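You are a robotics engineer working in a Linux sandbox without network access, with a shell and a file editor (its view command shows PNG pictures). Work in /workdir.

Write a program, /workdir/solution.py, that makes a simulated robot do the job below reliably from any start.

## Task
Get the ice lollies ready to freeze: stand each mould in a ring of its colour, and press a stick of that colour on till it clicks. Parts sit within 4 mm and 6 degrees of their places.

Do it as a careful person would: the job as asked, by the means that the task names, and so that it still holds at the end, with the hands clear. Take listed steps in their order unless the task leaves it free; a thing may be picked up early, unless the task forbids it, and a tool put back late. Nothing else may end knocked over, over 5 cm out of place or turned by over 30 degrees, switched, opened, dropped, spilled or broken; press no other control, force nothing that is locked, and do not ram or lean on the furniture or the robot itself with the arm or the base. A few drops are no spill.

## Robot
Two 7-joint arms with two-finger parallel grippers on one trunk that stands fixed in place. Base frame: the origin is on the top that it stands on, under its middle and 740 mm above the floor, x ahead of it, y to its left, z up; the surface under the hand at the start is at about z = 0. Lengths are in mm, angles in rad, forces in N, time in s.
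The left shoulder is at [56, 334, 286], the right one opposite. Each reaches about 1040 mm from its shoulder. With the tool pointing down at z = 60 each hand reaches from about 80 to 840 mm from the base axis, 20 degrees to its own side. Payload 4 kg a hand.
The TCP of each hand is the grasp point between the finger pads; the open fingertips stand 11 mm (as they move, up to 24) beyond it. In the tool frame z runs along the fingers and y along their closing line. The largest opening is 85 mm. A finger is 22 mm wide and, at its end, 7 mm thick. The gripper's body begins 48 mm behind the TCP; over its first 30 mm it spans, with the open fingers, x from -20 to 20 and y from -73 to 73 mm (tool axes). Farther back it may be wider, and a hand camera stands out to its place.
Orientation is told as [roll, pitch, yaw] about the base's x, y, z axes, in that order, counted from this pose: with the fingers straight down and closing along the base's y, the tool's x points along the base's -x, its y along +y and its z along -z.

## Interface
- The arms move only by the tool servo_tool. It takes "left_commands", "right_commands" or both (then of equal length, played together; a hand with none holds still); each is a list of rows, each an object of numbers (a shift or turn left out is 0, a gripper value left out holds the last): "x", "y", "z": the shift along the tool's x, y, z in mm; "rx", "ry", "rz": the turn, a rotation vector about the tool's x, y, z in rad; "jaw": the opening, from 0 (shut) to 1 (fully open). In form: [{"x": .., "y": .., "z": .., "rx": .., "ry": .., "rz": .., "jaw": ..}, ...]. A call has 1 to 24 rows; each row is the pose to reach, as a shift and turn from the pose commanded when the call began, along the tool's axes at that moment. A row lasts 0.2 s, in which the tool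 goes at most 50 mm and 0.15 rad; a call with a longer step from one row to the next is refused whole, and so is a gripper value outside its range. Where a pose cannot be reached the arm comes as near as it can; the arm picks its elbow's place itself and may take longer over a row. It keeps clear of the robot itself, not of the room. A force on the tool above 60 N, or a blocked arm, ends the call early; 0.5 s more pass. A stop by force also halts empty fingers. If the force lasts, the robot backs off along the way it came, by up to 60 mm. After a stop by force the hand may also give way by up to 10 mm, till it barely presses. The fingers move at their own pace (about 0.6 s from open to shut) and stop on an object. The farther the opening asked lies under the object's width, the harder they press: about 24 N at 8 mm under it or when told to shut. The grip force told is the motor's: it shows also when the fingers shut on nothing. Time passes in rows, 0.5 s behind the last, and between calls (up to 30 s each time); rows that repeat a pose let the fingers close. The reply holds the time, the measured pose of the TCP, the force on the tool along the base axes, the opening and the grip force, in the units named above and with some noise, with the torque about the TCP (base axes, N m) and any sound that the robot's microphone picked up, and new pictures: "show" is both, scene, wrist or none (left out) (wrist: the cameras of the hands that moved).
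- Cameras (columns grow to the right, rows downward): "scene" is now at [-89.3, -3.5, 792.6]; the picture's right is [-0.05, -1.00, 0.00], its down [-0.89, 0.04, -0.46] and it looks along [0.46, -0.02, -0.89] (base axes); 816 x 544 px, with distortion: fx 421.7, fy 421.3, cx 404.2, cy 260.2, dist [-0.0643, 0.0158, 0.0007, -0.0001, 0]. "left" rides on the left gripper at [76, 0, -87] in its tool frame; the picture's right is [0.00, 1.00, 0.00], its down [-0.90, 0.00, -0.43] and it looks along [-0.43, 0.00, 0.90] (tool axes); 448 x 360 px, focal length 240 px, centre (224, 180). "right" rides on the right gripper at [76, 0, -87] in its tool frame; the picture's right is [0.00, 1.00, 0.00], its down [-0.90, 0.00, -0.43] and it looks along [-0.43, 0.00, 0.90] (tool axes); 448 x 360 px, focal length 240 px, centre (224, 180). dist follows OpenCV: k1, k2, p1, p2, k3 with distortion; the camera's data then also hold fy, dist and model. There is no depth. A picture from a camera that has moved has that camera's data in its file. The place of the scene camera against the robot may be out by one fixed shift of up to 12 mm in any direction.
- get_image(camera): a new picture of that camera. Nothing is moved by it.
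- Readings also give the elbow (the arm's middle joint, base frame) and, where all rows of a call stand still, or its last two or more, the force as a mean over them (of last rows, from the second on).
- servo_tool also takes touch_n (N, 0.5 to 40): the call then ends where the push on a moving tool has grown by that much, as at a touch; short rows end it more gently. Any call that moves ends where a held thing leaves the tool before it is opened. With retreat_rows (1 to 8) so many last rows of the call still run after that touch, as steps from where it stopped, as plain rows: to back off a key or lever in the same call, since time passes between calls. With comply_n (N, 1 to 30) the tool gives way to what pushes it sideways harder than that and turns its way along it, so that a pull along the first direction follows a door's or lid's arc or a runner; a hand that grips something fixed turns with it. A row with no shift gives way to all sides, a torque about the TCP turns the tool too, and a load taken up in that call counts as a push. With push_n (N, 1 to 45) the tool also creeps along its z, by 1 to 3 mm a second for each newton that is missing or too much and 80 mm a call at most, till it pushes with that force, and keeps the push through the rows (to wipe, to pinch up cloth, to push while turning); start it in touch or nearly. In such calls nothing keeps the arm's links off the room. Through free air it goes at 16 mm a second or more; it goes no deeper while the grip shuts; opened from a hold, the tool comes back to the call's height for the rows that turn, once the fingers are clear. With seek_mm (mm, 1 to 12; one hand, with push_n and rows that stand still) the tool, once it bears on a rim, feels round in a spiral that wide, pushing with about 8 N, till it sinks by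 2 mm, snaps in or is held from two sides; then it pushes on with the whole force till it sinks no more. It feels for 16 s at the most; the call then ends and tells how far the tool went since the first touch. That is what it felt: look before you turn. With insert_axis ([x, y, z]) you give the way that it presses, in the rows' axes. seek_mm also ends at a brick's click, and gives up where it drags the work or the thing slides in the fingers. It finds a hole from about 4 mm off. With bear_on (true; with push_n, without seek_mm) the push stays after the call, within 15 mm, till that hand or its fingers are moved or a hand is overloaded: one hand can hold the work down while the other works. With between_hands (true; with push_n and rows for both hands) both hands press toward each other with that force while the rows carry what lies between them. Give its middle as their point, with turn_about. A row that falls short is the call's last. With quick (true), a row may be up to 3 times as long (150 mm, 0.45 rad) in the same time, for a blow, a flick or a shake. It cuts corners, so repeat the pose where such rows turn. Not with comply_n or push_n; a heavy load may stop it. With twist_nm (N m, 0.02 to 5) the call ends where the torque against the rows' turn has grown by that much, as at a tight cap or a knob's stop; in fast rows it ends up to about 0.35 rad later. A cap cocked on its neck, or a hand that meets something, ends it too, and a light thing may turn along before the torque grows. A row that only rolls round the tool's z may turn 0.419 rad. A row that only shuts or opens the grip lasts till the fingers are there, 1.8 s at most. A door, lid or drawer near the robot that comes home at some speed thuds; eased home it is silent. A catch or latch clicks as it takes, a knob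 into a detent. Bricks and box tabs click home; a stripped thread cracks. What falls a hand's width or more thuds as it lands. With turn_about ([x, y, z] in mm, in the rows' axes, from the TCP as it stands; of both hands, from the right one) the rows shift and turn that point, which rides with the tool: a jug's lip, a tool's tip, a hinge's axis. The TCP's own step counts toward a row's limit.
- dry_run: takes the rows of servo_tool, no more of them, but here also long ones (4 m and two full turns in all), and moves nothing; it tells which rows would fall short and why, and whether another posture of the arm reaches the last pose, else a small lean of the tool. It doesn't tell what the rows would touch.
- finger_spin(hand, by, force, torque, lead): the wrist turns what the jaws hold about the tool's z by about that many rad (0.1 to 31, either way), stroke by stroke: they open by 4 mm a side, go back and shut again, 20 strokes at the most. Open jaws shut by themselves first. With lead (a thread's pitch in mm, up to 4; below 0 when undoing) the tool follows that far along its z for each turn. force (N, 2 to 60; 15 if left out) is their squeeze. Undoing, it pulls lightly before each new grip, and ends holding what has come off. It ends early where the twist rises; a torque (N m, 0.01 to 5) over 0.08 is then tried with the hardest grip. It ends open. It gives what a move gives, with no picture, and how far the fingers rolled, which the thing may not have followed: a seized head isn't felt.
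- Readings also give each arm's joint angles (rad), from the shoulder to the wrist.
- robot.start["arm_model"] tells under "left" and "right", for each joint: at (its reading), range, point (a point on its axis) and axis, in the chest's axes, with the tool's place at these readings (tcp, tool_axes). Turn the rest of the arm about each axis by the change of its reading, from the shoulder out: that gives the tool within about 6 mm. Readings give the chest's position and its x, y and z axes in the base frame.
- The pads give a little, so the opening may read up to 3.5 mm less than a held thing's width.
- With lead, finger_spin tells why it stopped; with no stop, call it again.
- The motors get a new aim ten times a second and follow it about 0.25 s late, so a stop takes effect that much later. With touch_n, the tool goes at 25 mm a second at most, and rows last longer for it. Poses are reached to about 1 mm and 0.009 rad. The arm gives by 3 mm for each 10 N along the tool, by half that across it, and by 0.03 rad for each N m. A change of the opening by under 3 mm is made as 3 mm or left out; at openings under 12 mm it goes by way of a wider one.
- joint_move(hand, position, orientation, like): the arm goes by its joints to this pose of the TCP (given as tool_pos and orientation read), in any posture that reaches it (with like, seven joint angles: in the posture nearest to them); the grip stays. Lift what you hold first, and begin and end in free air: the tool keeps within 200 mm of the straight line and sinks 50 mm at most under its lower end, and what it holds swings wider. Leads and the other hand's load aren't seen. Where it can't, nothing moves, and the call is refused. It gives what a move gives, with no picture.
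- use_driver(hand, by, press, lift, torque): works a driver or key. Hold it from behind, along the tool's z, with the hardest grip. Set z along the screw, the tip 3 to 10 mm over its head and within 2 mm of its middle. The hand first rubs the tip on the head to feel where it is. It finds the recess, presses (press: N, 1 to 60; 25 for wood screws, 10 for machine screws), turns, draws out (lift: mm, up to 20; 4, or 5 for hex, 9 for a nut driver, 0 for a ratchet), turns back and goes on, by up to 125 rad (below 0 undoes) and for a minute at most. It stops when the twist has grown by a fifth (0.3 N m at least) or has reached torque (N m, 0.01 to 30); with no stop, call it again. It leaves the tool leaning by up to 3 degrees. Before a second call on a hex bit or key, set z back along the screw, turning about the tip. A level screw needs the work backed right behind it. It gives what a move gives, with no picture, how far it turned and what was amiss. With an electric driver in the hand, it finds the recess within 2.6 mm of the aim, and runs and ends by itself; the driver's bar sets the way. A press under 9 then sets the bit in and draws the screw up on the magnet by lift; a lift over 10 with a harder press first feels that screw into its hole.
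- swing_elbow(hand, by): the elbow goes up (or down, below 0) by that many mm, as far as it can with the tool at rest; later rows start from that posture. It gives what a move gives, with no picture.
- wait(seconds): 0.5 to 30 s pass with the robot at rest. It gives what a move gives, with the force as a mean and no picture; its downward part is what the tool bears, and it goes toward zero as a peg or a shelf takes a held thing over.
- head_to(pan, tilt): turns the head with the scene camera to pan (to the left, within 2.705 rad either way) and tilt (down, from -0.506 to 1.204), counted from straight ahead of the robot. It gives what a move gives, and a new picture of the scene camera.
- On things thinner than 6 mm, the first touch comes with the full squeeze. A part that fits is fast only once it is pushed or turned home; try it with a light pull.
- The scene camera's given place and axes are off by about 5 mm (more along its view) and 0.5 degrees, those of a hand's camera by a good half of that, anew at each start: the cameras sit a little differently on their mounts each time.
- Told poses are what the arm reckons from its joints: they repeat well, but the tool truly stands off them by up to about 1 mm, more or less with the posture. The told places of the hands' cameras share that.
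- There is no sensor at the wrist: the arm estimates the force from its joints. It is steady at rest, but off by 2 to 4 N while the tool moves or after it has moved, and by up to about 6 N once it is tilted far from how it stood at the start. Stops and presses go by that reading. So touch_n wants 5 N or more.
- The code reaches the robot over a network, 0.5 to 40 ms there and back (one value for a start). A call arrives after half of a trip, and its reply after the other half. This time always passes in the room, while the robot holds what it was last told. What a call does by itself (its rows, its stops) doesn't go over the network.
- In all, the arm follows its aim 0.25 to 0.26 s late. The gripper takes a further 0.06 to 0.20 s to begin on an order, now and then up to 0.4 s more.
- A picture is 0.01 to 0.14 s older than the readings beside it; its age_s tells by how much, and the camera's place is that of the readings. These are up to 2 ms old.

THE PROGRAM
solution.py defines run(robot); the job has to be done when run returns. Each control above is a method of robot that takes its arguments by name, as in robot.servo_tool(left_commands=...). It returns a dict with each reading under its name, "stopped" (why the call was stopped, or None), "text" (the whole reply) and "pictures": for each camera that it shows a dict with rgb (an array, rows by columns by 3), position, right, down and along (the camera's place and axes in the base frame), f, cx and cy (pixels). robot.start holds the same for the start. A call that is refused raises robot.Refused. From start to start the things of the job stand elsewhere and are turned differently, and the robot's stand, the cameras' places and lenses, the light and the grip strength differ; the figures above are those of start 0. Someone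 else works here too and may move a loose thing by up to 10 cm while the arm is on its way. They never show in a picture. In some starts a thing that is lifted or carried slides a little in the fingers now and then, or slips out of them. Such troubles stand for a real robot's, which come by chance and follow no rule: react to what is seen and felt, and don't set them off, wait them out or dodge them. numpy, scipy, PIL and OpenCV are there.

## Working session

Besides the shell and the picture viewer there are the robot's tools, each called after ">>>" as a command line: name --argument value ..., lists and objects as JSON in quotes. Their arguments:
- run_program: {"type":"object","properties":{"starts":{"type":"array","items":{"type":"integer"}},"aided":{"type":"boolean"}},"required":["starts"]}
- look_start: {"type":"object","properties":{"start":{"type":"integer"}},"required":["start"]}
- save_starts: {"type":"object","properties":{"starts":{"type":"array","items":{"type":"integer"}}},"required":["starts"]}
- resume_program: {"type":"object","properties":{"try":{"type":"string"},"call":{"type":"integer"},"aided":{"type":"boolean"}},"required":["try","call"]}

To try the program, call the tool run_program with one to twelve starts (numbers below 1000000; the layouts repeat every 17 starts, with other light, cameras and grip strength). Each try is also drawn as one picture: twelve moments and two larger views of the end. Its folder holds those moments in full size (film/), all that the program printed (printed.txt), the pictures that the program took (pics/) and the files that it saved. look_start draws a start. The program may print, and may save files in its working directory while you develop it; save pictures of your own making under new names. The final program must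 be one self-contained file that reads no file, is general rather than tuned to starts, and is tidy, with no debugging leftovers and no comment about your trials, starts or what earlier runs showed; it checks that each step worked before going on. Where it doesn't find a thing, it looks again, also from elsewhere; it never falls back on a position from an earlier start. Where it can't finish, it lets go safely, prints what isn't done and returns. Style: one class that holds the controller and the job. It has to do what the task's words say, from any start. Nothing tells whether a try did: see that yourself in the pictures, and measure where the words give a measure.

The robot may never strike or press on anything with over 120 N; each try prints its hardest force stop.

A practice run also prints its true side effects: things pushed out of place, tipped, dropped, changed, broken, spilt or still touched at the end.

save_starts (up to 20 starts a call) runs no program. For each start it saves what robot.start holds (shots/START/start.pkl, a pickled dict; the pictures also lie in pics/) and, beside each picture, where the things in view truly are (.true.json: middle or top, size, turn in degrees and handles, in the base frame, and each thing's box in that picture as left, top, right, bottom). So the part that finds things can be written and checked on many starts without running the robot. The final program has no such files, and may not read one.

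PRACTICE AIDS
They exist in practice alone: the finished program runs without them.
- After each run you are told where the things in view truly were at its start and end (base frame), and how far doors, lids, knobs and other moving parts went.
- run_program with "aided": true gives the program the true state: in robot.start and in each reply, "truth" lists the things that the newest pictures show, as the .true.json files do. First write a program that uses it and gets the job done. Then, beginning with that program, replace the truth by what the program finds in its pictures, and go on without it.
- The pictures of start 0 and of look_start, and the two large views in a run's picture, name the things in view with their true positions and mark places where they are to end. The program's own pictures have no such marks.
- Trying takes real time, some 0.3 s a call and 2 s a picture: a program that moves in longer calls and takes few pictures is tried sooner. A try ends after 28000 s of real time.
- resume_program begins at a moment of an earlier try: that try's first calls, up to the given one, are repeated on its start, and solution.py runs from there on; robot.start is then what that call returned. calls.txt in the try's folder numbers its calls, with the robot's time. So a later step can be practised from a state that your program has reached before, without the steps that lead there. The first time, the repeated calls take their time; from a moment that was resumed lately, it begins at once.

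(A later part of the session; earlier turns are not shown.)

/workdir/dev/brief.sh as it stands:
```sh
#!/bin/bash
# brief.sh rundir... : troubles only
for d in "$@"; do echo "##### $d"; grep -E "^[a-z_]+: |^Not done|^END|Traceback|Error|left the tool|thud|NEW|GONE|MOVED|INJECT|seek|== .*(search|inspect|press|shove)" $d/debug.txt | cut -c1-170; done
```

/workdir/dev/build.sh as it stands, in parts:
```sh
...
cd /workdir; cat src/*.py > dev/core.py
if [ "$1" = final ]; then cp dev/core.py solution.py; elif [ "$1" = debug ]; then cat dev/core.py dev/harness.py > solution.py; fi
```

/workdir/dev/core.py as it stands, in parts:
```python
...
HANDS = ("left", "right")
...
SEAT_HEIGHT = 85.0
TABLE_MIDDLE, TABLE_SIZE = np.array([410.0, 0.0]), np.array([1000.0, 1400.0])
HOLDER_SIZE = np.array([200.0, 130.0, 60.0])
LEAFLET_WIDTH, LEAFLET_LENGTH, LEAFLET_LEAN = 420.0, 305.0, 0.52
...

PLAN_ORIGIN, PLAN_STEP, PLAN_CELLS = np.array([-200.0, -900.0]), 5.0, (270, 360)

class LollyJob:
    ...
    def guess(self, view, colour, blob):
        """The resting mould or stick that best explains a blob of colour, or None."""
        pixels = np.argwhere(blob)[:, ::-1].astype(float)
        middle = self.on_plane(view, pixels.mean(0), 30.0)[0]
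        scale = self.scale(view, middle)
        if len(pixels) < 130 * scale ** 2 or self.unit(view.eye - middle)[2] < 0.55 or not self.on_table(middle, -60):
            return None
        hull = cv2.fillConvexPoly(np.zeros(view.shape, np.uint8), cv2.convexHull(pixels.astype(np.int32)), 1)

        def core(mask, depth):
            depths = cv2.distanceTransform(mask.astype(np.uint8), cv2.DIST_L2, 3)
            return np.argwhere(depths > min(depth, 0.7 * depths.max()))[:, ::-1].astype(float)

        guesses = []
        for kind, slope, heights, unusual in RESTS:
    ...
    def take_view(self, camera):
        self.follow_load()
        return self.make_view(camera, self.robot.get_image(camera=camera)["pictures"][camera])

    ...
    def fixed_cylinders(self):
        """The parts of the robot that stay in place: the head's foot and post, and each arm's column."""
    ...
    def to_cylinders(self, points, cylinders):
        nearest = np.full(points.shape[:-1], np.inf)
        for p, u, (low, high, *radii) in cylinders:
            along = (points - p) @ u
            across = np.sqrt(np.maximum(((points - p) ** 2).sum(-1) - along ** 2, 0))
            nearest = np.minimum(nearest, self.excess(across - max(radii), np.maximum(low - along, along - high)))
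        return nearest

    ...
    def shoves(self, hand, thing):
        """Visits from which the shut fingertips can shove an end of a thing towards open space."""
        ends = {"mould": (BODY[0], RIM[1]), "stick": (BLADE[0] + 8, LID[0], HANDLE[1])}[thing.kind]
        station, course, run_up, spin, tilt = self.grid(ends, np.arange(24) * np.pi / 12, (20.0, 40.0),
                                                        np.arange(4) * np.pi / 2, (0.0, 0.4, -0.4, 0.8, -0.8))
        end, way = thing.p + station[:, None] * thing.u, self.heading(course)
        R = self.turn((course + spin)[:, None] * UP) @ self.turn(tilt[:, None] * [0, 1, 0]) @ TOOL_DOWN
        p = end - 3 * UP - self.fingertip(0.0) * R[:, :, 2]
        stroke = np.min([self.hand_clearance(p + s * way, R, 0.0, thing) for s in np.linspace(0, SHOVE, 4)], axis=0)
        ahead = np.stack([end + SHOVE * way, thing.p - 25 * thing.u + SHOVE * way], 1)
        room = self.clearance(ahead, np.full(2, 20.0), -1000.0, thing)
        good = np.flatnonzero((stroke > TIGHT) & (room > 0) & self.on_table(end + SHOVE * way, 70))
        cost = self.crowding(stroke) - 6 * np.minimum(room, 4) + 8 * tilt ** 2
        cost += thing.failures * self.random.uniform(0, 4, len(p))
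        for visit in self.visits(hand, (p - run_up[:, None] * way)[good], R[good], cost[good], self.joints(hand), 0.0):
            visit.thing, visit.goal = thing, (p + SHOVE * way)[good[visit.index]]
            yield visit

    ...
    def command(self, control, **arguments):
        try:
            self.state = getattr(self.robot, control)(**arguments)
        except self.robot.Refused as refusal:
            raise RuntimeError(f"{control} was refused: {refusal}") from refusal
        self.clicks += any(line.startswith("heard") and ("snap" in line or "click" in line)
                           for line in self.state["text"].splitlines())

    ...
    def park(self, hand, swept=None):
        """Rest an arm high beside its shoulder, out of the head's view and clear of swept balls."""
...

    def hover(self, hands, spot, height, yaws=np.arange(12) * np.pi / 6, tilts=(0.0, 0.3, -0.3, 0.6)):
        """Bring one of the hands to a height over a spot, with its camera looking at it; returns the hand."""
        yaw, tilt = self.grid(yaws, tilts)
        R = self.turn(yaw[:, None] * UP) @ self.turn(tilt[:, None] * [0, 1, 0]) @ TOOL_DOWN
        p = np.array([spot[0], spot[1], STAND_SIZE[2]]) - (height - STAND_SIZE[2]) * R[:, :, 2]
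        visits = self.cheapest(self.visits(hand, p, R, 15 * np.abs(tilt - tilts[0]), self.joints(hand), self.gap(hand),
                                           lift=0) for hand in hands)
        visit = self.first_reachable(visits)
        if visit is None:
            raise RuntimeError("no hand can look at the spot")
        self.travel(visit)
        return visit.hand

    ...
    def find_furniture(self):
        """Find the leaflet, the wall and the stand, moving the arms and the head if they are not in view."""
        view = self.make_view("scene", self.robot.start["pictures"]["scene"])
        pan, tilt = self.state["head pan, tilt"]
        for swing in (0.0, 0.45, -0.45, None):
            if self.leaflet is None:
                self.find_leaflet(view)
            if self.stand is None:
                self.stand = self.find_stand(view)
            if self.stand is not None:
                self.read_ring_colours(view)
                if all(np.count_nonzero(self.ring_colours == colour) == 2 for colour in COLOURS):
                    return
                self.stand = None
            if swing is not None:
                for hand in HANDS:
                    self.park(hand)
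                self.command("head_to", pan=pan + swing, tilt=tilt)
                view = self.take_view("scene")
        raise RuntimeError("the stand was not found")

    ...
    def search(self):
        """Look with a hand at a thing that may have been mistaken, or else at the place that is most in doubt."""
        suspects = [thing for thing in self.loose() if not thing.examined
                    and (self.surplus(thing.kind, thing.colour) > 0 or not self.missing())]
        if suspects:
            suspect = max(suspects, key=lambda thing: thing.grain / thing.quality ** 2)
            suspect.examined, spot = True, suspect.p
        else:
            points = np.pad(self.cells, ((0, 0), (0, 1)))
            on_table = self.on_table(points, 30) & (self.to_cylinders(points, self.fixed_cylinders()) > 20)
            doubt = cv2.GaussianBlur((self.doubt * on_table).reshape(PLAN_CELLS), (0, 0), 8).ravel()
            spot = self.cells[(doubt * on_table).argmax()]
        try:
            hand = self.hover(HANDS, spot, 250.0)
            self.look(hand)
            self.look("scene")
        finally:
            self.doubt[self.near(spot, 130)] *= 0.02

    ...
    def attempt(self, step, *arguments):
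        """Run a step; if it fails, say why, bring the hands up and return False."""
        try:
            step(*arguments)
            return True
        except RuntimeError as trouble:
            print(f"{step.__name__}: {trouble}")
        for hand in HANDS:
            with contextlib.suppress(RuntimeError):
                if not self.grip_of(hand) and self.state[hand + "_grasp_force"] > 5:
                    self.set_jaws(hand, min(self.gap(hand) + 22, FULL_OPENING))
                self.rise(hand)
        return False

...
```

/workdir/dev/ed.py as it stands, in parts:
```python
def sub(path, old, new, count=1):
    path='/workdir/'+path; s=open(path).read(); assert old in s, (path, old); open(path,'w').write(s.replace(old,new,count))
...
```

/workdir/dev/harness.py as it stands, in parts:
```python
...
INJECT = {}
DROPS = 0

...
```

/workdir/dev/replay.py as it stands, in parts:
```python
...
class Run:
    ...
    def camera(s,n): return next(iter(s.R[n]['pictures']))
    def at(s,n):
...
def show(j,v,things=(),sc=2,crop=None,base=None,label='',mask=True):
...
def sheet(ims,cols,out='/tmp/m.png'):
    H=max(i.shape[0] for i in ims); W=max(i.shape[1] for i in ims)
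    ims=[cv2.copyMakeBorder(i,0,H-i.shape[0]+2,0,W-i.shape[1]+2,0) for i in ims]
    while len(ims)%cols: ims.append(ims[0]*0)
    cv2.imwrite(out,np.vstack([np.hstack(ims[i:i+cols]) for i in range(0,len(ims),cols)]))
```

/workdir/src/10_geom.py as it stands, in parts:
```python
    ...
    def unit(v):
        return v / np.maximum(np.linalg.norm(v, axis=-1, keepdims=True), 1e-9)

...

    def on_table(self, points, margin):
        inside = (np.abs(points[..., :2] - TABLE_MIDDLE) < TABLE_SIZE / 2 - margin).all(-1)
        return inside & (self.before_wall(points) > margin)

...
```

View /tmp/m.png

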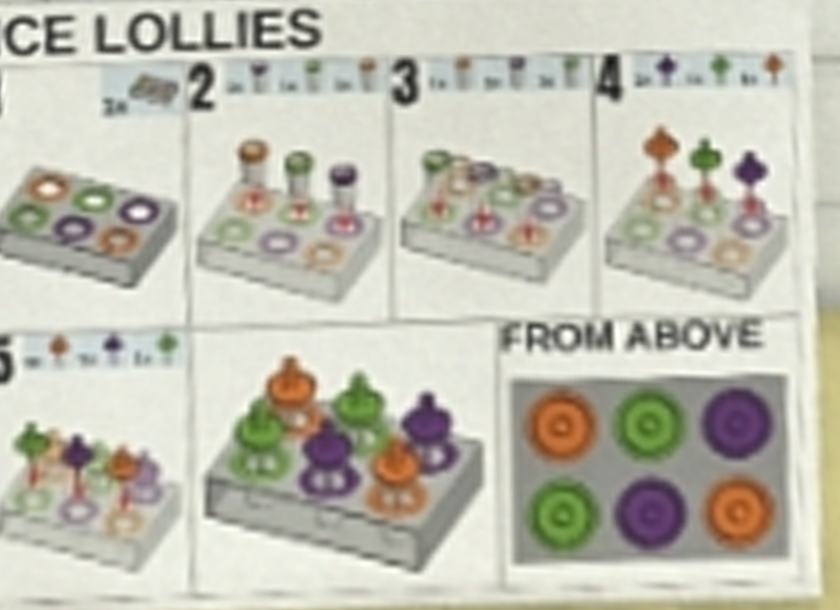

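```bash
cd /workdir; cat > /tmp/e3.py <<'EOF'
import sys; sys.path.insert(0,'/workdir/dev')
from ed import sub
sub('src/00_head.py', """TABLE_MIDDLE, TABLE_SIZE = np.array([410.0, 0.0]), np.array([1000.0, 1400.0])
""", "")
sub('src/00_head.py', """PLAN_ORIGIN, PLAN_STEP""", """# Things are looked for in this area before the robot, and in plan views that are made of these cells.
WORK_MIDDLE, WORK_SIZE = np.array([410.0, 0.0]), np.array([1000.0, 1400.0])
PLAN_ORIGIN, PLAN_STEP""")
sub('src/10_geom.py', """    def on_table(self, points, margin):
        inside = (np.abs(points[..., :2] - TABLE_MIDDLE) < TABLE_SIZE / 2 - margin).all(-1)""", """    def in_work_area(self, points, margin):
        inside = (np.abs(points[..., :2] - WORK_MIDDLE) < WORK_SIZE / 2 - margin).all(-1)""")
sub('src/30_things.py', """        if len(pixels) < 130 * scale ** 2 or self.unit(view.eye - middle)[2] < 0.55 or not self.on_table(middle, -60):
""", """        if (len(pixels) < 130 * scale ** 2 or self.unit(view.eye - middle)[2] < 0.55
                or not self.in_work_area(middle, -60)):
""")
sub('src/50_plan.py', "self.on_table(end", "self.in_work_area(end")
sub('src/70_job.py', """            on_table = self.on_table(points, 30) & (self.to_cylinders(points, self.fixed_cylinders()) > 20)
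            doubt = cv2.GaussianBlur((self.doubt * on_table).reshape(PLAN_CELLS), (0, 0), 8).ravel()
            spot = self.cells[(doubt * on_table).argmax()]""", """            possible = self.in_work_area(points, 30) & (self.to_cylinders(points, self.fixed_cylinders()) > 20)
            doubt = cv2.GaussianBlur((self.doubt * possible).reshape(PLAN_CELLS), (0, 0), 8).ravel()
            spot = self.cells[(doubt * possible).argmax()]""")
sub('src/70_job.py', """                for hand in HANDS:
                    self.park(hand)
                self.command("head_to\"""", """                self.park_both()
                self.command("head_to\"""")
sub('src/70_job.py', """        for hand in HANDS:
            self.attempt(self.park, hand)
        view = self.take_view("scene")""", """        self.park_both()
        view = self.take_view("scene")""")
sub('src/70_job.py', """        for hand in HANDS:
            self.attempt(self.park, hand)
        for job in""", """        self.park_both()
        for job in""")
sub('src/60_move.py', """    def hover(self, hands""", """    def park_both(self):
        for hand in HANDS:
            self.attempt(self.park, hand)

    def hover(self, hands""")
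sub('src/70_job.py', "except RuntimeError as trouble:", "except (RuntimeError, np.linalg.LinAlgError) as trouble:")
sub('dev/harness.py', "DROPS = 0", "DROPS = 2")
EOF
python /tmp/e3.py; sed -i 's/\.on_table(/.in_work_area(/g' dev/*.py; dev/build.sh debug; awk 'length > 120 {print FILENAME": "FNR": "length}' dev/core.py; python dev/fake.py 3; sed -n 44,84p dev/core.py
```

```text
3 n 12 undone [] [] relaid 1 least 1.69 sim 397 hops 49 worst 33 cpu 22
         ("mould", -np.pi / 2, (0.01, None, None), 0.12))

RING_PLACES = np.array([(x, y) for y in (-35.0, 35.0) for x in (-70.0, 0.0, 70.0)])
STAND_SIZE = np.array([220.0, 144.0, 50.0])
SEAT_HEIGHT = 85.0
HOLDER_SIZE = np.array([200.0, 130.0, 60.0])
LEAFLET_WIDTH, LEAFLET_LENGTH, LEAFLET_LEAN = 420.0, 305.0, 0.52

# The parts that can be gripped. A thing held by any but the first has to be laid down and taken again.
PARTS = {"mould": ("rim", "body"), "stick": ("handle", "blade", "lid")}
GRIP_WIDTH = {"rim": 39.0, "body": 30.0, "handle": 14.0, "blade": 7.0, "lid": 5.0}
# For each part: the opening, how far behind the fingertips the axis or the lid's edge lies, and a cost.
UPRIGHT_GRIPS = {"rim": ((58.0, 20.0, 0), (49.0, 20.0, 8)), "handle": ((36.0, 12.0, 0), (24.0, 8.0, 8))}
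LYING_GRIPS = {"rim": ((58.0, 10.0, 0), (49.0, 8.0, 8)), "handle": UPRIGHT_GRIPS["handle"],
               "body": ((50.0, 8.0, 0), (40.0, 6.0, 8)), "blade": ((24.0, 9.0, 0), (16.0, 6.0, 8)),
               "lid": ((20.0, 8.0, 12), (13.0, 5.0, 18))}
# Costs of the angles, in degrees, between the fingers and the axis; below 0 the camera is on the low side.
UPRIGHT_TILTS = {0: 0, -15: 2, 15: 2, -30: 4, 30: 4, -45: 7, 45: 7}
CROSSWISE_TILTS = {-85: 0, 85: 0, -110: 1, 110: 1, -65: 3, 65: 3, -135: 4, 135: 4}
LYING_TILTS = {"rim": {-45: 0, 45: 0, -30: 1, 30: 1, -60: 3, 60: 3, -75: 8, 75: 8, -90: 12, 90: 12},
               "handle": {-45: 0, -30: 1, -60: 4, 45: 7, 60: 8, -72: 8, 72: 11, -85: 12, 85: 14},
               "body": CROSSWISE_TILTS, "blade": CROSSWISE_TILTS, "lid": {-90: 0, 90: 0}}
REGRIP_COST = 26.0
SHOVE = 40.0
FULL_OPENING, RELEASE_OPENING = 85.0, 58.0

# The arms travel above everything on the table, and come straight down by LIFT to work.
TRAVEL_FLOOR, LIFT = 125.0, 150.0
# Clearances count in comfortable margins; this share of one is the least that is accepted.
TIGHT = 0.35
# A shift by REACH_UNIT counts like a turn by one rad. In these units, routes keep an agility of AGILE.
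REACH_UNIT, AGILE = 300.0, 0.1

# Things are looked for in this area before the robot, and in plan views that are made of these cells.
WORK_MIDDLE, WORK_SIZE = np.array([410.0, 0.0]), np.array([1000.0, 1400.0])
PLAN_ORIGIN, PLAN_STEP, PLAN_CELLS = np.array([-200.0, -900.0]), 5.0, (270, 360)


class LollyJob:
    """The controller and the job."""
```

>>> run_program --starts '[109,110,111,112,113,114,115,116]' --aided true

```text
start 109: the program ran to its end; ended at 977 s after 588 calls; force stops 0; side effects: none; picture: runs/017_start109/film.png
truly, at the start (base frame, mm): lolly stand middle [435.0, -167.0, 25.0], turned 174.0 degrees; green lolly mould middle [209.0, -216.0, 40.0], turned 35.0 degrees; purple lolly mould middle [371.0, 10.0, 40.0], turned 123.0 degrees; orange lolly mould middle [155.0, -110.0, 40.0], turned -4.0 degrees; orange lolly mould middle [482.0, 232.0, 40.0], turned 34.0 degrees; green lolly mould middle [238.0, 84.0, 40.0], turned 150.0 degrees; purple lolly mould middle [497.0, 46.0, 40.0], turned -172.0 degrees; green lolly stick middle [203.0, -574.0, 23.0], turned 73.0 degrees; purple lolly stick middle [517.0, -484.0, 23.0], turned -21.0 degrees; orange lolly stick middle [115.0, -205.0, 23.0], turned -100.0 degrees; orange lolly stick middle [308.0, -336.0, 23.0], turned 159.0 degrees; purple lolly stick middle [470.0, -342.0, 23.0], turned -161.0 degrees; stick holder middle [340.0, -470.0, 30.0], turned -90.0 degrees; leaflet middle [666.0, -163.0, 133.0], turned -90.0 degrees
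truly, at the end (base frame, mm): lolly stand middle [435.0, -167.0, 25.0], turned 174.0 degrees; green lolly mould middle [432.0, -203.0, 47.0], turned 13.0 degrees; purple lolly mould middle [440.0, -132.0, 45.0], turned 118.0 degrees; orange lolly mould middle [502.0, -210.0, 45.0], turned -2.0 degrees; orange lolly mould middle [370.0, -126.0, 45.0], turned -12.0 degrees; green lolly mould middle [509.0, -141.0, 45.0], turned 76.0 degrees; purple lolly mould middle [363.0, -195.0, 45.0], turned 128.0 degrees; green lolly stick middle [401.0, -390.0, 18.0], turned 21.0 degrees; purple lolly stick middle [363.0, -195.0, 74.0], turned -71.0 degrees; orange lolly stick middle [502.0, -210.0, 74.0], turned 159.0 degrees; orange lolly stick middle [370.0, -126.0, 74.0], turned 152.0 degrees; green lolly stick middle [509.0, -140.0, 74.0], turned -135.0 degrees; purple lolly stick middle [440.0, -132.0, 74.0], turned -34.0 degrees; stick holder middle [340.0, -470.0, 30.0], turned -90.0 degrees
Not done: one green ring has no mould
END t 977 calls 588 pics 183 real 881 cpu 165

start 110: the program ran to its end; ended at 619 s after 396 calls; force stops 0; side effects: none; picture: runs/017_start110/film.png
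truly, at the start (base frame, mm): lolly stand middle [208.0, -19.0, 25.0], turned -80.0 degrees; green lolly mould middle [324.0, 147.0, 40.0], turned 148.0 degrees; purple lolly mould middle [457.0, 288.0, 40.0], turned 59.0 degrees; orange lolly mould middle [393.0, 8.0, 40.0], turned 44.0 degrees; orange lolly mould middle [218.0, 341.0, 40.0], turned 70.0 degrees; green lolly mould middle [292.0, 221.0, 40.0], turned -29.0 degrees; purple lolly mould middle [220.0, 432.0, 40.0], turned 80.0 degrees; green lolly stick middle [173.0, -215.0, 23.0], turned 94.0 degrees; purple lolly stick middle [375.0, -270.0, 56.0], turned -90.0 degrees; orange lolly stick middle [491.0, -221.0, 23.0], turned -162.0 degrees; orange lolly stick middle [199.0, -374.0, 23.0], turned -93.0 degrees; green lolly stick middle [375.0, -104.0, 23.0], turned -22.0 degrees; purple lolly stick middle [503.0, -437.0, 23.0], turned -45.0 degrees; stick holder middle [340.0, -270.0, 30.0], turned -90.0 degrees; leaflet middle [651.0, 89.0, 133.0], turned -90.0 degrees
truly, at the end (base frame, mm): lolly stand middle [208.0, -19.0, 25.0], turned -80.0 degrees; green lolly mould middle [243.0, -13.0, 45.0], turned 119.0 degrees; purple lolly mould middle [254.0, -82.0, 45.0], turned -1.0 degrees; orange lolly mould middle [231.0, 57.0, 45.0], turned 30.0 degrees; orange lolly mould middle [186.0, -95.0, 45.0], turned 114.0 degrees; green lolly mould middle [163.0, 45.0, 45.0], turned -89.0 degrees; purple lolly mould middle [174.0, -26.0, 45.0], turned -70.0 degrees; green lolly stick middle [163.0, 45.0, 74.0], turned -11.0 degrees; purple lolly stick middle [254.0, -82.0, 74.0], turned -46.0 degrees; orange lolly stick middle [186.0, -95.0, 74.0], turned 5.0 degrees; orange lolly stick middle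 [231.0, 57.0, 74.0], turned 49.0 degrees; green lolly stick middle [243.0, -13.0, 74.0], turned 32.0 degrees; purple lolly stick middle [174.0, -26.0, 74.0], turned 18.0 degrees
END t 619 calls 396 pics 103 real 558 cpu 69

start 111: the program ran to its end; ended at 920 s after 566 calls; force stops 1, the hardest at 62 N; side effects: none; picture: runs/017_start111/film.png
truly, at the start (base frame, mm): lolly stand middle [366.0, -29.0, 25.0], turned -83.0 degrees; green lolly mould middle [89.0, 215.0, 40.0], turned -126.0 degrees; purple lolly mould middle [177.0, 121.0, 40.0], turned 29.0 degrees; orange lolly mould middle [246.0, 287.0, 40.0], turned -133.0 degrees; orange lolly mould middle [400.0, 198.0, 40.0], turned -115.0 degrees; green lolly mould middle [158.0, 388.0, 40.0], turned 2.0 degrees; purple lolly mould middle [444.0, 297.0, 40.0], turned 148.0 degrees; green lolly stick middle [467.0, -250.0, 23.0], turned 119.0 degrees; purple lolly stick middle [195.0, -138.0, 23.0], turned 44.0 degrees; orange lolly stick middle [305.0, -206.0, 56.0], turned -90.0 degrees; orange lolly stick middle [228.0, -264.0, 23.0], turned 138.0 degrees; green lolly stick middle [201.0, -25.0, 23.0], turned -58.0 degrees; purple lolly stick middle [161.0, -387.0, 23.0], turned -88.0 degrees; stick holder middle [340.0, -270.0, 30.0], turned -90.0 degrees; leaflet middle [671.0, 21.0, 133.0], turned -100.0 degrees
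truly, at the end (base frame, mm): lolly stand middle [366.0, -29.0, 25.0], turned -83.0 degrees; green lolly mould middle [322.0, 36.0, 45.0], turned 129.0 degrees; purple lolly mould middle [409.0, -92.0, 46.0], turned 117.0 degrees; orange lolly mould middle [339.0, -103.0, 45.0], turned -133.0 degrees; orange lolly mould middle [391.0, 46.0, 45.0], turned -133.0 degrees; green lolly mould middle [401.0, -23.0, 45.0], turned 47.0 degrees; purple lolly mould middle [330.0, -33.0, 45.0], turned 103.0 degrees; green lolly stick middle [401.0, -23.0, 74.0], turned -60.0 degrees; purple lolly stick middle [403.0, -103.0, 81.0], turned 103.0 degrees; orange lolly stick middle [339.0, -103.0, 74.0], turned -75.0 degrees; orange lolly stick middle [391.0, 46.0, 74.0], turned 166.0 degrees; green lolly stick middle [322.0, 36.0, 74.0], turned -45.0 degrees; purple lolly stick middle [330.0, -33.0, 74.0], turned 132.0 degrees
Not done: one purple mould has no stick clicked on
END t 920 calls 566 pics 162 real 812 cpu 129

start 112: the program ran to its end; ended at 788 s after 518 calls; force stops 0; side effects: none; picture: runs/017_start112/film.png
truly, at the start (base frame, mm): lolly stand middle [343.0, -217.0, 25.0], turned 88.0 degrees; green lolly mould middle [369.0, 143.0, 40.0], turned -137.0 degrees; purple lolly mould middle [332.0, 211.0, 40.0], turned 70.0 degrees; orange lolly mould middle [407.0, 225.0, 40.0], turned -96.0 degrees; orange lolly mould middle [278.0, -11.0, 40.0], turned -92.0 degrees; green lolly mould middle [173.0, 115.0, 40.0], turned -76.0 degrees; purple lolly mould middle [463.0, 104.0, 40.0], turned -147.0 degrees; green lolly stick middle [205.0, -568.0, 23.0], turned 139.0 degrees; purple lolly stick middle [375.0, -470.0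, 56.0], turned -90.0 degrees; orange lolly stick middle [470.0, -196.0, 23.0], turned 29.0 degrees; orange lolly stick middle [467.0, -520.0, 23.0], turned -168.0 degrees; green lolly stick middle [221.0, -340.0, 23.0], turned -92.0 degrees; purple lolly stick middle [202.0, -128.0, 23.0], turned 169.0 degrees; leaflet middle [642.0, -243.0, 133.0], turned -89.0 degrees; stick holder middle [340.0, -470.0, 30.0], turned -90.0 degrees
truly, at the end (base frame, mm): lolly stand middle [343.0, -217.0, 25.0], turned 88.0 degrees; green lolly mould middle [307.0, -216.0, 45.0], turned -167.0 degrees; purple lolly mould middle [311.0, -145.0, 45.0], turned 102.0 degrees; orange lolly mould middle [381.0, -149.0, 45.0], turned -141.0 degrees; orange lolly mould middle [306.0, -285.0, 45.0], turned -106.0 degrees; green lolly mould middle [375.0, -289.0, 45.0], turned -164.0 degrees; purple lolly mould middle [378.0, -218.0, 45.0], turned -179.0 degrees; green lolly stick middle [375.0, -289.0, 74.0], turned -76.0 degrees; purple lolly stick middle [378.0, -218.0, 74.0], turned -45.0 degrees; orange lolly stick middle [306.0, -285.0, 74.0], turned 20.0 degrees; orange lolly stick middle [381.0, -149.0, 74.0], turned 137.0 degrees; green lolly stick middle [307.0, -216.0, 74.0], turned 164.0 degrees; purple lolly stick middle [324.0, -163.0, 88.0], turned 145.0 degrees; stick holder middle [340.0, -470.0, 30.0], turned -90.0 degrees
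Not done: one purple mould has no stick clicked on
END t 788 calls 518 pics 176 real 727 cpu 123

start 113: the program ran to its end; ended at 558 s after 356 calls; force stops 0; side effects: none; picture: runs/017_start113/film.png
truly, at the start (base frame, mm): lolly stand middle [410.0, -51.0, 25.0], turned -169.0 degrees; green lolly mould middle [289.0, 243.0, 40.0], turned 145.0 degrees; purple lolly mould middle [448.0, 309.0, 40.0], turned 174.0 degrees; orange lolly mould middle [192.0, 237.0, 40.0], turned 134.0 degrees; orange lolly mould middle [403.0, 142.0, 40.0], turned 8.0 degrees; green lolly mould middle [314.0, 420.0, 40.0], turned 162.0 degrees; purple lolly mould middle [361.0, 211.0, 40.0], turned -20.0 degrees; green lolly stick middle [186.0, -186.0, 23.0], turned 82.0 degrees; purple lolly stick middle [379.0, -462.0, 23.0], turned 102.0 degrees; orange lolly stick middle [217.0, 12.0, 23.0], turned -46.0 degrees; orange lolly stick middle [524.0, -361.0, 23.0], turned 170.0 degrees; green lolly stick middle [256.0, -411.0, 23.0], turned 156.0 degrees; purple lolly stick middle [73.0, -183.0, 23.0], turned 17.0 degrees; stick holder middle [340.0, -270.0, 30.0], turned -90.0 degrees; leaflet middle [688.0, 11.0, 133.0], turned -95.0 degrees
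truly, at the end (base frame, mm): lolly stand middle [410.0, -51.0, 25.0], turned -169.0 degrees; green lolly mould middle [472.0, -3.0, 45.0], turned 116.0 degrees; purple lolly mould middle [404.0, -15.0, 45.0], turned 127.0 degrees; orange lolly mould middle [486.0, -71.0, 45.0], turned 134.0 degrees; orange lolly mould middle [334.0, -28.0, 45.0], turned 8.0 degrees; green lolly mould middle [417.0, -85.0, 45.0], turned 112.0 degrees; purple lolly mould middle [347.0, -97.0, 45.0], turned -63.0 degrees; green lolly stick middle [417.0, -85.0, 74.0], turned 148.0 degrees; purple lolly stick middle [404.0, -15.0, 74.0], turned -180.0 degrees; orange lolly stick middle [486.0, -71.0, 74.0], turned -75.0 degrees; orange lolly stick middle [334.0, -28.0, 74.0], turned 133.0 degrees; green lolly stick middle [472.0, -3.0, 74.0], turned -165.0 degrees; purple lolly stick middle [347.0, -97.0, 74.0], turned -71.0 degrees
END t 558 calls 356 pics 91 real 512 cpu 73

start 114: the program ran to its end; ended at 641 s after 395 calls; force stops 0; side effects: none; picture: runs/017_start114/film.png
truly, at the start (base frame, mm): lolly stand middle [458.0, 39.0, 25.0], turned 105.0 degrees; green lolly mould middle [577.0, 245.0, 40.0], turned -137.0 degrees; purple lolly mould middle [233.0, 183.0, 40.0], turned 81.0 degrees; orange lolly mould middle [405.0, 217.0, 40.0], turned 6.0 degrees; orange lolly mould middle [159.0, 281.0, 40.0], turned -114.0 degrees; green lolly mould middle [281.0, 248.0, 40.0], turned -11.0 degrees; purple lolly mould middle [360.0, 398.0, 40.0], turned -139.0 degrees; green lolly stick middle [461.0, -206.0, 23.0], turned -101.0 degrees; purple lolly stick middle [194.0, -127.0, 23.0], turned 51.0 degrees; orange lolly stick middle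 [209.0, -313.0, 23.0], turned -80.0 degrees; orange lolly stick middle [215.0, -228.0, 23.0], turned 7.0 degrees; green lolly stick middle [292.0, -16.0, 23.0], turned -2.0 degrees; purple lolly stick middle [494.0, -376.0, 23.0], turned -137.0 degrees; stick holder middle [340.0, -270.0, 30.0], turned -90.0 degrees; leaflet middle [683.0, -76.0, 133.0], turned -94.0 degrees
truly, at the end (base frame, mm): lolly stand middle [458.0, 39.0, 25.0], turned 105.0 degrees; green lolly mould middle [511.0, -18.0, 45.0], turned -167.0 degrees; purple lolly mould middle [407.0, 98.0, 45.0], turned 67.0 degrees; orange lolly mould middle [474.0, 115.0, 45.0], turned -9.0 degrees; orange lolly mould middle [442.0, -38.0, 45.0], turned -129.0 degrees; green lolly mould middle [424.0, 30.0, 45.0], turned -25.0 degrees; purple lolly mould middle [492.0, 49.0, 45.0], turned 177.0 degrees; green lolly stick middle [424.0, 30.0, 74.0], turned -123.0 degrees; purple lolly stick middle [492.0, 49.0, 74.0], turned 30.0 degrees; orange lolly stick middle [442.0, -38.0, 74.0], turned -66.0 degrees; orange lolly stick middle [474.0, 115.0, 74.0], turned 76.0 degrees; green lolly stick middle [511.0, -18.0, 74.0], turned 62.0 degrees; purple lolly stick middle [407.0, 98.0, 74.0], turned -164.0 degrees
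END t 641 calls 395 pics 100 real 562 cpu 82

start 115: the program ran to its end; ended at 662 s after 428 calls; force stops 0; side effects: none; picture: runs/017_start115/film.png
truly, at the start (base frame, mm): lolly stand middle [356.0, 102.0, 25.0], turned 157.0 degrees; green lolly mould middle [449.0, -203.0, 40.0], turned 70.0 degrees; purple lolly mould middle [370.0, -154.0, 40.0], turned -108.0 degrees; orange lolly mould middle [101.0, -131.0, 40.0], turned 18.0 degrees; orange lolly mould middle [173.0, -13.0, 40.0], turned -37.0 degrees; green lolly mould middle [534.0, 64.0, 40.0], turned -121.0 degrees; purple lolly mould middle [83.0, 84.0, 40.0], turned 142.0 degrees; green lolly stick middle [719.0, -261.0, 23.0], turned 178.0 degrees; purple lolly stick middle [711.0, 116.0, 23.0], turned -117.0 degrees; orange lolly stick middle [477.0, -66.0, 23.0], turned 163.0 degrees; orange lolly stick middle [817.0, -157.0, 23.0], turned -109.0 degrees; green lolly stick middle [656.0, 25.0, 56.0], turned 0.0 degrees; purple lolly stick middle [587.0, -209.0, 23.0], turned -108.0 degrees; leaflet middle [478.0, 349.0, 133.0], turned 3.0 degrees; stick holder middle [720.0, -10.0, 30.0], turned 0.0 degrees
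truly, at the end (base frame, mm): lolly stand middle [356.0, 102.0, 25.0], turned 157.0 degrees; green lolly mould middle [342.0, 70.0, 45.0], turned 98.0 degrees; purple lolly mould middle [277.0, 96.0, 45.0], turned -92.0 degrees; orange lolly mould middle [304.0, 160.0, 45.0], turned 54.0 degrees; orange lolly mould middle [408.0, 43.0, 45.0], turned -84.0 degrees; green lolly mould middle [434.0, 107.0, 45.0], turned -76.0 degrees; purple lolly mould middle [370.0, 134.0, 45.0], turned -30.0 degrees; green lolly stick middle [342.0, 70.0, 74.0], turned 137.0 degrees; purple lolly stick middle [370.0, 134.0, 74.0], turned 176.0 degrees; orange lolly stick middle [408.0, 43.0, 74.0], turned -42.0 degrees; orange lolly stick middle [304.0, 160.0, 74.0], turned -108.0 degrees; green lolly stick middle [434.0, 107.0, 74.0], turned 0.0 degrees; purple lolly stick middle [277.0, 96.0, 74.0], turned -25.0 degrees
END t 662 calls 428 pics 111 real 597 cpu 76

start 116: the program ran to its end; ended at 716 s after 438 calls; force stops 0; side effects: none; picture: runs/017_start116/film.png
truly, at the start (base frame, mm): lolly stand middle [347.0, -28.0, 25.0], turned 90.0 degrees; green lolly mould middle [257.0, 137.0, 40.0], turned -64.0 degrees; purple lolly mould middle [262.0, 239.0, 40.0], turned -103.0 degrees; orange lolly mould middle [531.0, 395.0, 40.0], turned -153.0 degrees; orange lolly mould middle [509.0, 7.0, 40.0], turned -54.0 degrees; green lolly mould middle [423.0, 450.0, 40.0], turned 136.0 degrees; purple lolly mould middle [343.0, 146.0, 40.0], turned -98.0 degrees; green lolly stick middle [493.0, -387.0, 23.0], turned -162.0 degrees; purple lolly stick middle [217.0, -374.0, 23.0], turned 169.0 degrees; orange lolly stick middle [194.0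, 15.0, 23.0], turned -38.0 degrees; orange lolly stick middle [488.0, -156.0, 23.0], turned 83.0 degrees; green lolly stick middle [211.0, -176.0, 23.0], turned 84.0 degrees; purple lolly stick middle [370.0, -459.0, 23.0], turned -99.0 degrees; stick holder middle [340.0, -270.0, 30.0], turned -90.0 degrees; leaflet middle [683.0, -60.0, 133.0], turned -90.0 degrees
truly, at the end (base frame, mm): lolly stand middle [347.0, -28.0, 25.0], turned 90.0 degrees; green lolly mould middle [382.0, -98.0, 45.0], turned -7.0 degrees; purple lolly mould middle [383.0, -28.0, 45.0], turned -121.0 degrees; orange lolly mould middle [382.0, 43.0, 45.0], turned 162.0 degrees; orange lolly mould middle [314.0, -97.0, 45.0], turned -88.0 degrees; green lolly mould middle [312.0, -27.0, 45.0], turned 46.0 degrees; purple lolly mould middle [313.0, 43.0, 45.0], turned -113.0 degrees; green lolly stick middle [382.0, -98.0, 74.0], turned -65.0 degrees; purple lolly stick middle [313.0, 43.0, 74.0], turned -174.0 degrees; orange lolly stick middle [314.0, -97.0, 74.0], turned -65.0 degrees; orange lolly stick middle [382.0, 43.0, 74.0], turned -158.0 degrees; green lolly stick middle [312.0, -27.0, 74.0], turned 103.0 degrees; purple lolly stick middle [383.0, -28.0, 74.0], turned -60.0 degrees
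END t 716 calls 438 pics 112 real 630 cpu 86
```

```bash
cd /workdir; dev/brief.sh runs/017_start109 | cut -c1-150 | head -60
```

```text
##### runs/017_start109
== #17 t33 search 
  #19 left NEW orange mould p[314 516 20] u[0.99 0.13 0.09] q0.73 g1.8 f0 ERR [-207.1 278.7 -23.3] 85deg
  #20 scene GONE orange mould p[314 516 20] u[0.99 0.13 0.09] q0.73 g1.8 f0 ERR [-207.1 278.7 -23.3] 85deg
== #20 t52 search 
  #22 left NEW orange mould p[116 524 24] u[0.88 0.35 0.32] q0.72 g1.9 f0 LEAN ERR [-401.1 278.1 -28.4] 71deg
== #23 t62 search 
  #25 left GONE orange mould p[116 524 24] u[0.88 0.35 0.32] q0.72 g1.9 f0 LEAN ERR [-401.1 278.1 -28.4] 71deg
== #26 t72 search 
    #108 t193 servo_tool l {} p[207.9 -216.1 184.4] F[0.6 -0.6 0.3] gap 27.9/0 stopped in row 4 (left hand): the held thing left the tool; the command
take: the green mould is not in the fingers
  #114 right NEW green mould p[251 -311 20] u[0.40 -0.91 0.10] q0.74 g2.3 f0 ERR [0.2 -1.6 -1.0] -1deg
  #190 right NEW orange stick p[336 -371 23] u[-0.28 -0.84 -0.46] q0.82 g1.6 f0 ERR [30.8 -25.2 4.8] 28deg
  #205 right NEW green stick p[126 -453 23] u[-0.97 -0.25 0.01] q0.85 g1.7 f0 ERR [-0.1 -0.1 -0.1] -1deg
  INJECT over [np.float64(-5.0), np.float64(18.0), 10, 0.02]
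    #241 t417 servo_tool r {} p[424.2 -174.8 278.1] F[0.8 0.3 0.9] gap 70.3/0  ['heard: thud']
deliver: the green stick is not in the fingers
== #243 t420 inspect 
  #250 right NEW green stick p[393 -161 72] u[0.64 -0.70 0.31] q0.81 g1.3 f0 ERR [-28.1 34.8 -19.6] 31deg
deliver: the stick does not go into its mould
deliver: the stick does not go into its mould
  #315 right GONE orange stick p[335 -368 23] u[-0.34 -0.82 -0.46] q0.84 g1.6 f0 ERR [30.4 -22.4 4.8] 27deg
  INJECT over [np.float64(-1.0), np.float64(-48.0), 10, 0.03]
    #331 t579 servo_tool r {} p[432.3 -170.3 270.6] F[3.2 2.4 2.1] gap 69.9/0  ['heard: thud']
deliver: the purple stick is not in the fingers
== #333 t582 inspect 
  #335 right NEW purple stick p[493 -146 73] u[0.56 -0.69 -0.46] q0.82 g1.2 f0 ERR [24.3 1.5 9.8] 46deg
  #340 right NEW purple stick p[441 -60 22] u[0.29 -0.90 0.31] q0.77 g1.6 f0 ERR [-24.3 90.7 -49.6] 1deg
== #340 t597 search 
  #342 right NEW green stick p[407 -211 73] u[0.03 -0.92 -0.39] q0.73 g1.3 f0 ERR [-10.5 -18.4 -28.0] 7deg
  #342 right NEW purple stick p[490 -133 64] u[-0.00 -0.00 1.00] q0.81 g1.2 f0 ERR [27.8 7.3 -15.5] -71deg
  #342 right GONE purple stick p[441 -60 22] u[0.29 -0.90 0.31] q0.77 g1.6 f0 ERR [-24.3 90.7 -49.6] 1deg
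  #343 scene NEW green stick p[442 -200 72] u[-0.30 -0.90 0.32] q0.83 g2.3 f0 ERR [28.2 -7.8 -36.7] -34deg
  #343 scene GONE purple stick p[493 -146 73] u[0.56 -0.69 -0.46] q0.82 g1.2 f0 ERR [24.3 1.5 9.8] 46deg
== #343 t602 search 
== #346 t609 search 
  #348 right GONE green stick p[391 -166 72] u[0.52 -0.79 0.31] q0.73 g1.2 f0 ERR [-31.7 25.0 -36.6] -34deg
== #349 t612 search 
  #391 right GONE green stick p[441 -199 72] u[-0.32 -0.89 0.33] q0.86 g2.3 f0 ERR [27.4 -6.8 -36.9] -35deg
  #405 scene NEW green stick p[451 -297 23] u[-0.89 0.06 -0.46] q0.84 g2.4 f0 ERR [-0.4 -3.7 -0.2] -2deg
take: the green stick is not where it was
  #441 scene GONE green stick p[422 -252 22] u[-0.08 0.95 0.31] q0.78 g1.6 f1 ERR [-39.4 26.1 -8.6] -46deg
    #470 t825 servo_tool r {} p[501.2 -484.0 182.8] F[0.5 1.1 3.6] gap 0.0/26 stopped in row 6 (right hand): the held thing left the tool; the command
take: the green stick is not in the fingers
== #495 t860 search 
== #499 t866 search 
== #503 t872 search 
== #506 t876 search 
== #509 t878 search 
== #512 t880 search 
== #515 t883 search 
== #518 t886 search 
== #521 t888 search 
== #524 t891 search 
== #527 t893 search 
== #530 t895 search 
== #534 t899 search 
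== #538 t904 search 
== #541 t907 search 
== #544 t909 search 
```

```bash
cd /workdir; dev/brief.sh runs/017_start111 | cut -c1-150 | head -50; dev/brief.sh runs/017_start112 | cut -c1-150 | head -30
```

```text
##### runs/017_start111
== #16 t31 search 
  #18 right NEW purple stick p[160 -376 23] u[-0.04 1.00 -0.00] q0.93 g1.4 f0 ERR [-0.9 -0.6 -0.0] 0deg
== #19 t48 search 
  #21 left NEW green mould p[158 389 80] u[-0.00 -0.00 1.00] q0.93 g1.2 f0 ERR [-0.1 0.7 -0.0] 0deg
    #80 t148 servo_tool r {} p[176.7 120.5 230.1] F[0.2 -0.6 -1.7] gap 28.4/0 stopped in row 6 (right hand): the held thing left the tool; the command
take: the purple mould is not in the fingers
== #80 t148 search 
  #82 right NEW purple mould p[251 135 20] u[-0.98 0.20 0.08] q0.94 g1.4 f0 ERR [-1.0 -0.1 0.0] 0deg
  INJECT over [np.float64(-37.0), np.float64(-21.0), 10, -0.02]
    #222 t355 servo_tool r {} p[357.6 -39.3 277.8] F[0.6 -0.3 0.3] gap 70.0/0  ['heard: thud']
deliver: the green stick is not in the fingers
== #224 t359 inspect 
== #230 t370 search 
== #233 t374 search 
== #236 t380 search 
  #238 left NEW green stick p[359 9 72] u[-0.21 0.92 0.33] q0.87 g1.2 f0 ERR [0.3 0.7 0.2] -0deg
  INJECT over [np.float64(7.0), np.float64(0.0), 10, -0.05]
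    #299 t491 servo_tool l {} p[421.8 -88.4 278.7] F[-0.5 0.5 -0.7] gap 70.0/0  ['heard: thud']
deliver: the purple stick is not in the fingers
== #301 t494 inspect 
== #308 t507 search 
== #311 t510 search 
== #314 t515 search 
== #317 t521 search 
deliver: the stick does not go into its mould
deliver: the stick does not go into its mould
    #405 t666 joint_move l {} p[456.6 172.9 181.2] F[-0.5 -0.4 -1.3] gap 0.0/33 stopped (left hand): the held thing left the tool; the commanded pose 
deliver: the purple stick is not in the fingers
== #406 t668 inspect 
== #413 t681 press 
== #421 t701 inspect 
== #427 t709 press 
== #434 t722 inspect 
== #439 t729 press 
== #447 t744 inspect 
  #456 right NEW purple stick p[419 240 22] u[0.04 -0.95 0.32] q0.92 g1.9 f0 ERR [-0.9 -1.0 0.3] 0deg
    #466 t774 servo_tool r {} p[500.1 -347.6 132.8] F[0.6 1.1 -1.5] gap 0.0/35 stopped in row 4 (right hand): the held thing left the tool; the comman
deliver: the green stick is not in the fingers
== #470 t782 inspect 
== #500 t825 search 
  #502 right NEW green stick p[485 -361 22] u[0.02 0.95 0.31] q0.92 g1.7 f0 ERR [-0.7 0.2 0.5] 1deg
== #528 t868 search 
== #531 t871 search 
== #536 t878 search 
== #539 t881 search 
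== #542 t884 search 
== #545 t887 search 
== #549 t892 search 
== #553 t898 search 
##### runs/017_start112
    #51 t109 servo_tool l {} p[463.5 104.9 183.9] F[1.6 1.0 1.4] gap 27.9/0 stopped in row 4 (left hand): the held thing left the tool; the commanded 
take: the purple mould is not in the fingers
== #51 t109 search 
  #54 scene NEW purple mould p[479 13 20] u[0.18 -0.98 0.09] q0.84 g2.7 f0 ERR [0.1 -2.5 -0.4] -0deg
    #114 t206 joint_move r {} p[241.6 65.4 224.6] F[3.4 -2.5 -2.5] gap 27.9/0 stopped (right hand): the held thing left the tool; the commanded pose i
deliver: the green mould is not in the fingers
== #114 t206 inspect 
== #121 t217 search 
  #125 scene NEW green mould p[304 28 20] u[0.84 -0.54 0.10] q0.82 g2.5 f0 ERR [1.7 -2.4 -1.0] -1deg
  INJECT over [np.float64(23.0), np.float64(-51.0), 10, -0.08]
    #326 t548 servo_tool r {} p[327.2 -191.1 278.1] F[1.8 -1.9 -0.2] gap 69.8/0  ['heard: thud']
deliver: the purple stick is not in the fingers
== #328 t551 inspect 
  #332 right NEW purple stick p[244 -248 22] u[0.66 0.69 0.31] q0.84 g1.6 f0 ERR [-87.8 -93.1 -69.6] 30deg
  #332 right NEW purple stick p[205 -219 22] u[0.77 0.55 0.31] q0.69 g1.6 f0 ERR [-127.5 -62.5 -69.6] 30deg
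  #338 left GONE purple stick p[244 -248 22] u[0.66 0.69 0.31] q0.84 g1.6 f0 ERR [-87.8 -93.1 -69.6] 30deg
  #338 left GONE purple stick p[205 -219 22] u[0.77 0.55 0.31] q0.69 g1.6 f1 ERR [-127.5 -62.5 -69.6] 30deg
take: the purple stick is not where it was
== #338 t569 search 
== #342 t574 search 
== #345 t578 search 
== #348 t581 search 
  #368 left NEW purple stick p[344 -158 79] u[0.69 -0.01 -0.72] q0.73 g0.8 f0 LEAN ERR [11.7 5.0 -0.3] 94deg
    #385 t636 servo_tool r {} p[187.5 -554.0 157.0] F[0.8 -1.2 0.1] gap 0.0/31 stopped in row 5 (right hand): the held thing left the tool; the comman
take: the green stick is not in the fingers
== #386 t637 search 
  #388 right NEW green stick p[149 -508 22] u[0.76 -0.57 0.32] q0.87 g1.7 f0 ERR [0.8 0.8 0.3] 0deg
take: the purple stick is not where it was
take: the purple stick is not where it was
```

```bash
cd /workdir; cat > /tmp/a.py <<'EOF'
import sys; sys.path.insert(0,'dev')
from replay import *
ims=[]
for d,ns in (('017_start109',(246,250,258,335,499)),('017_start111',(303,306,364,412,424)),('017_start112',(330,332,347,368,500))):
    r=Run(d)
    for n in ns:
        n=min((m for m in r.views if r.camera(m)!='scene'),key=lambda m:abs(m-n))
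        j,v,T=r.at(n)
        ims.append(show(j,v,[],sc=1.3,crop=(np.array([*j.stand[:2],70]),125),label='%s #%d'%(d[-3:],n),mask=False))
sheet(ims,5)
EOF
python /tmp/a.py
```

```text
(no output)
```

View /tmp/m.png

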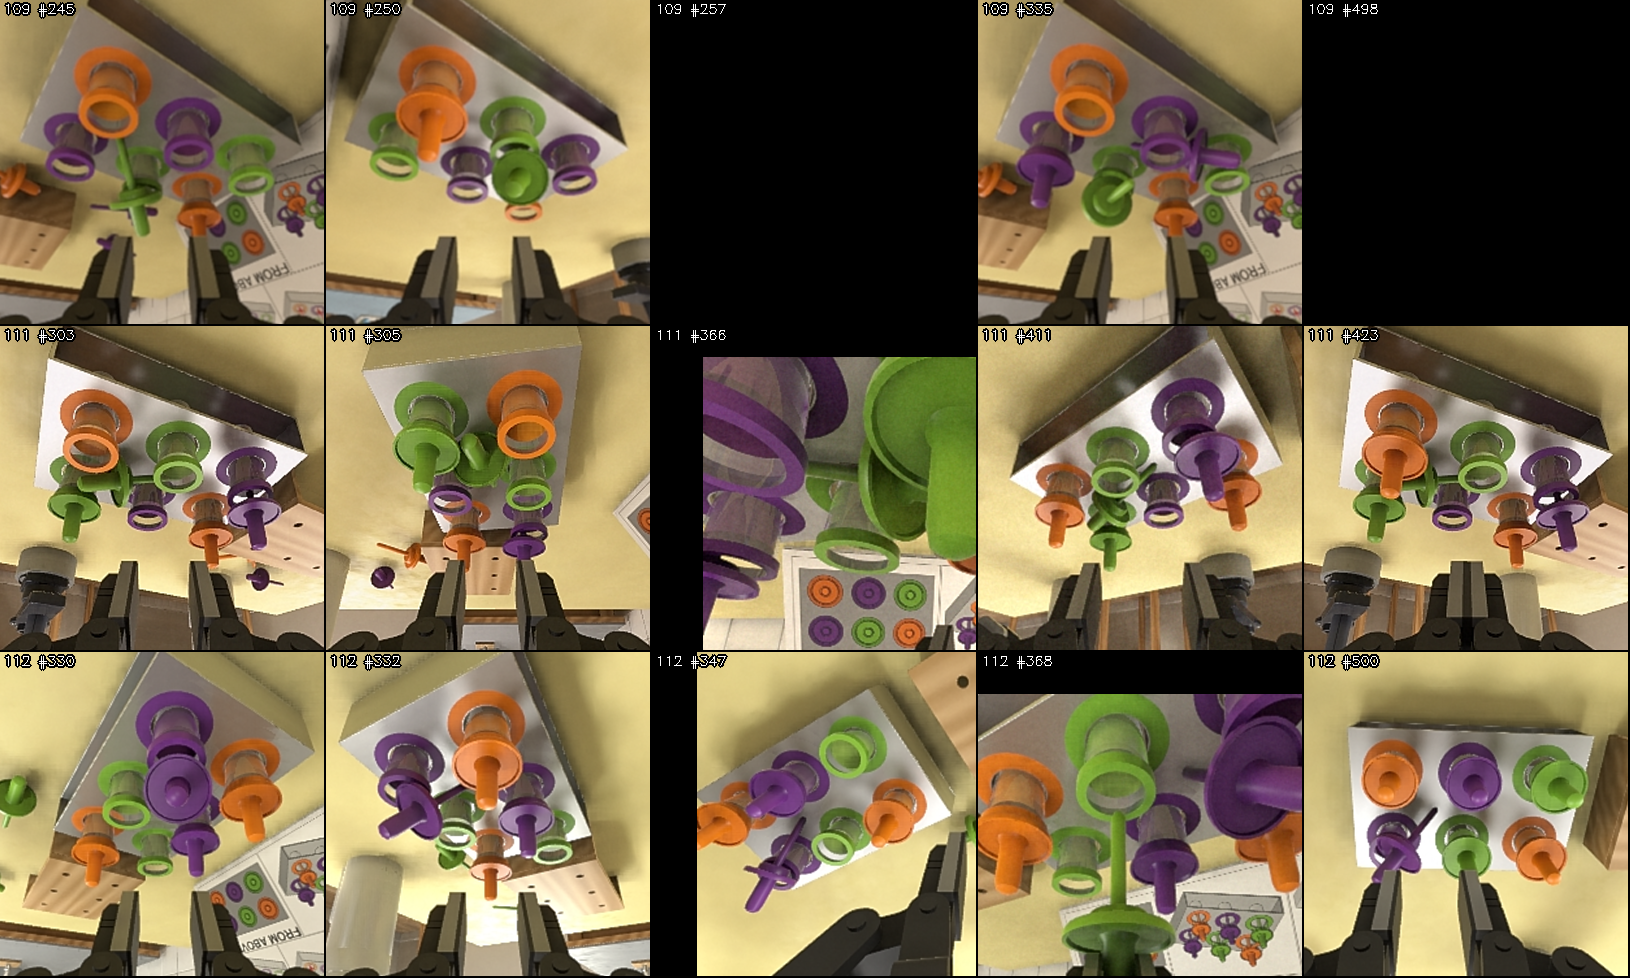

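```bash
cd /workdir; cat > /tmp/a.py <<'EOF'
import sys,glob,pickle; sys.path.insert(0,'dev')
import numpy as np
rows=[];runs=0
for f in sorted(glob.glob('runs/*/log.pkl')):
    try: L=pickle.load(open(f,'rb'))
    except Exception as e: continue
    runs+=1
    T=[t for t in L[0][3].get('truth') or [] if t['name']=='lolly stand']
    if not T: continue
    c=np.array(T[0]['centre'][:2]); y=np.radians(T[0]['yaw']); grasp={}
    for n,name,k,r in L[1:]:
        if 'refused' in r or name=='get_image': continue
        h=k.get('hand') or ('left' if 'left_commands' in k else 'right')
        if any('jaw' in row for row in k.get(h+'_commands',[])) and r[h+'_grasp_force']>5: grasp[h]=(r['t'],np.array(r[h+'_tool_pos']),r[h+'_finger_gap'])
        if 'left the tool' in (r.get('stopped') or '') and h in grasp:
            p=np.array(r[h+'_tool_pos']); d=p[:2]-c; l=np.abs([d@[np.cos(y),np.sin(y)],d@[-np.sin(y),np.cos(y)]])-[110,72]
            rows.append((f[5:-8],n,name[0],r['t']-grasp[h][0],np.linalg.norm(p[:2]-grasp[h][1][:2]),p[2],l.max(),grasp[h][2]))
print(runs,'runs',len(rows),'slips')
A=np.array([r[3:] for r in rows])
print('time pct',np.percentile(A[:,0],[0,25,50,75,90,95,100]).round(1))
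print('lateral pct',np.percentile(A[:,1],[0,25,50,75,90,95,100]).round(0))
for r in rows:
    if r[6]<40 or r[3]>6: print(r[:3],np.round(r[3:],1))
EOF
python /tmp/a.py
```

```text
Traceback (most recent call last):
  File "/tmp/a.py", line 8, in <module>
    T=[t for t in L[0][3].get('truth') or [] if t['name']=='lolly stand']
                  ~~~~^^^
IndexError: tuple index out of range
```

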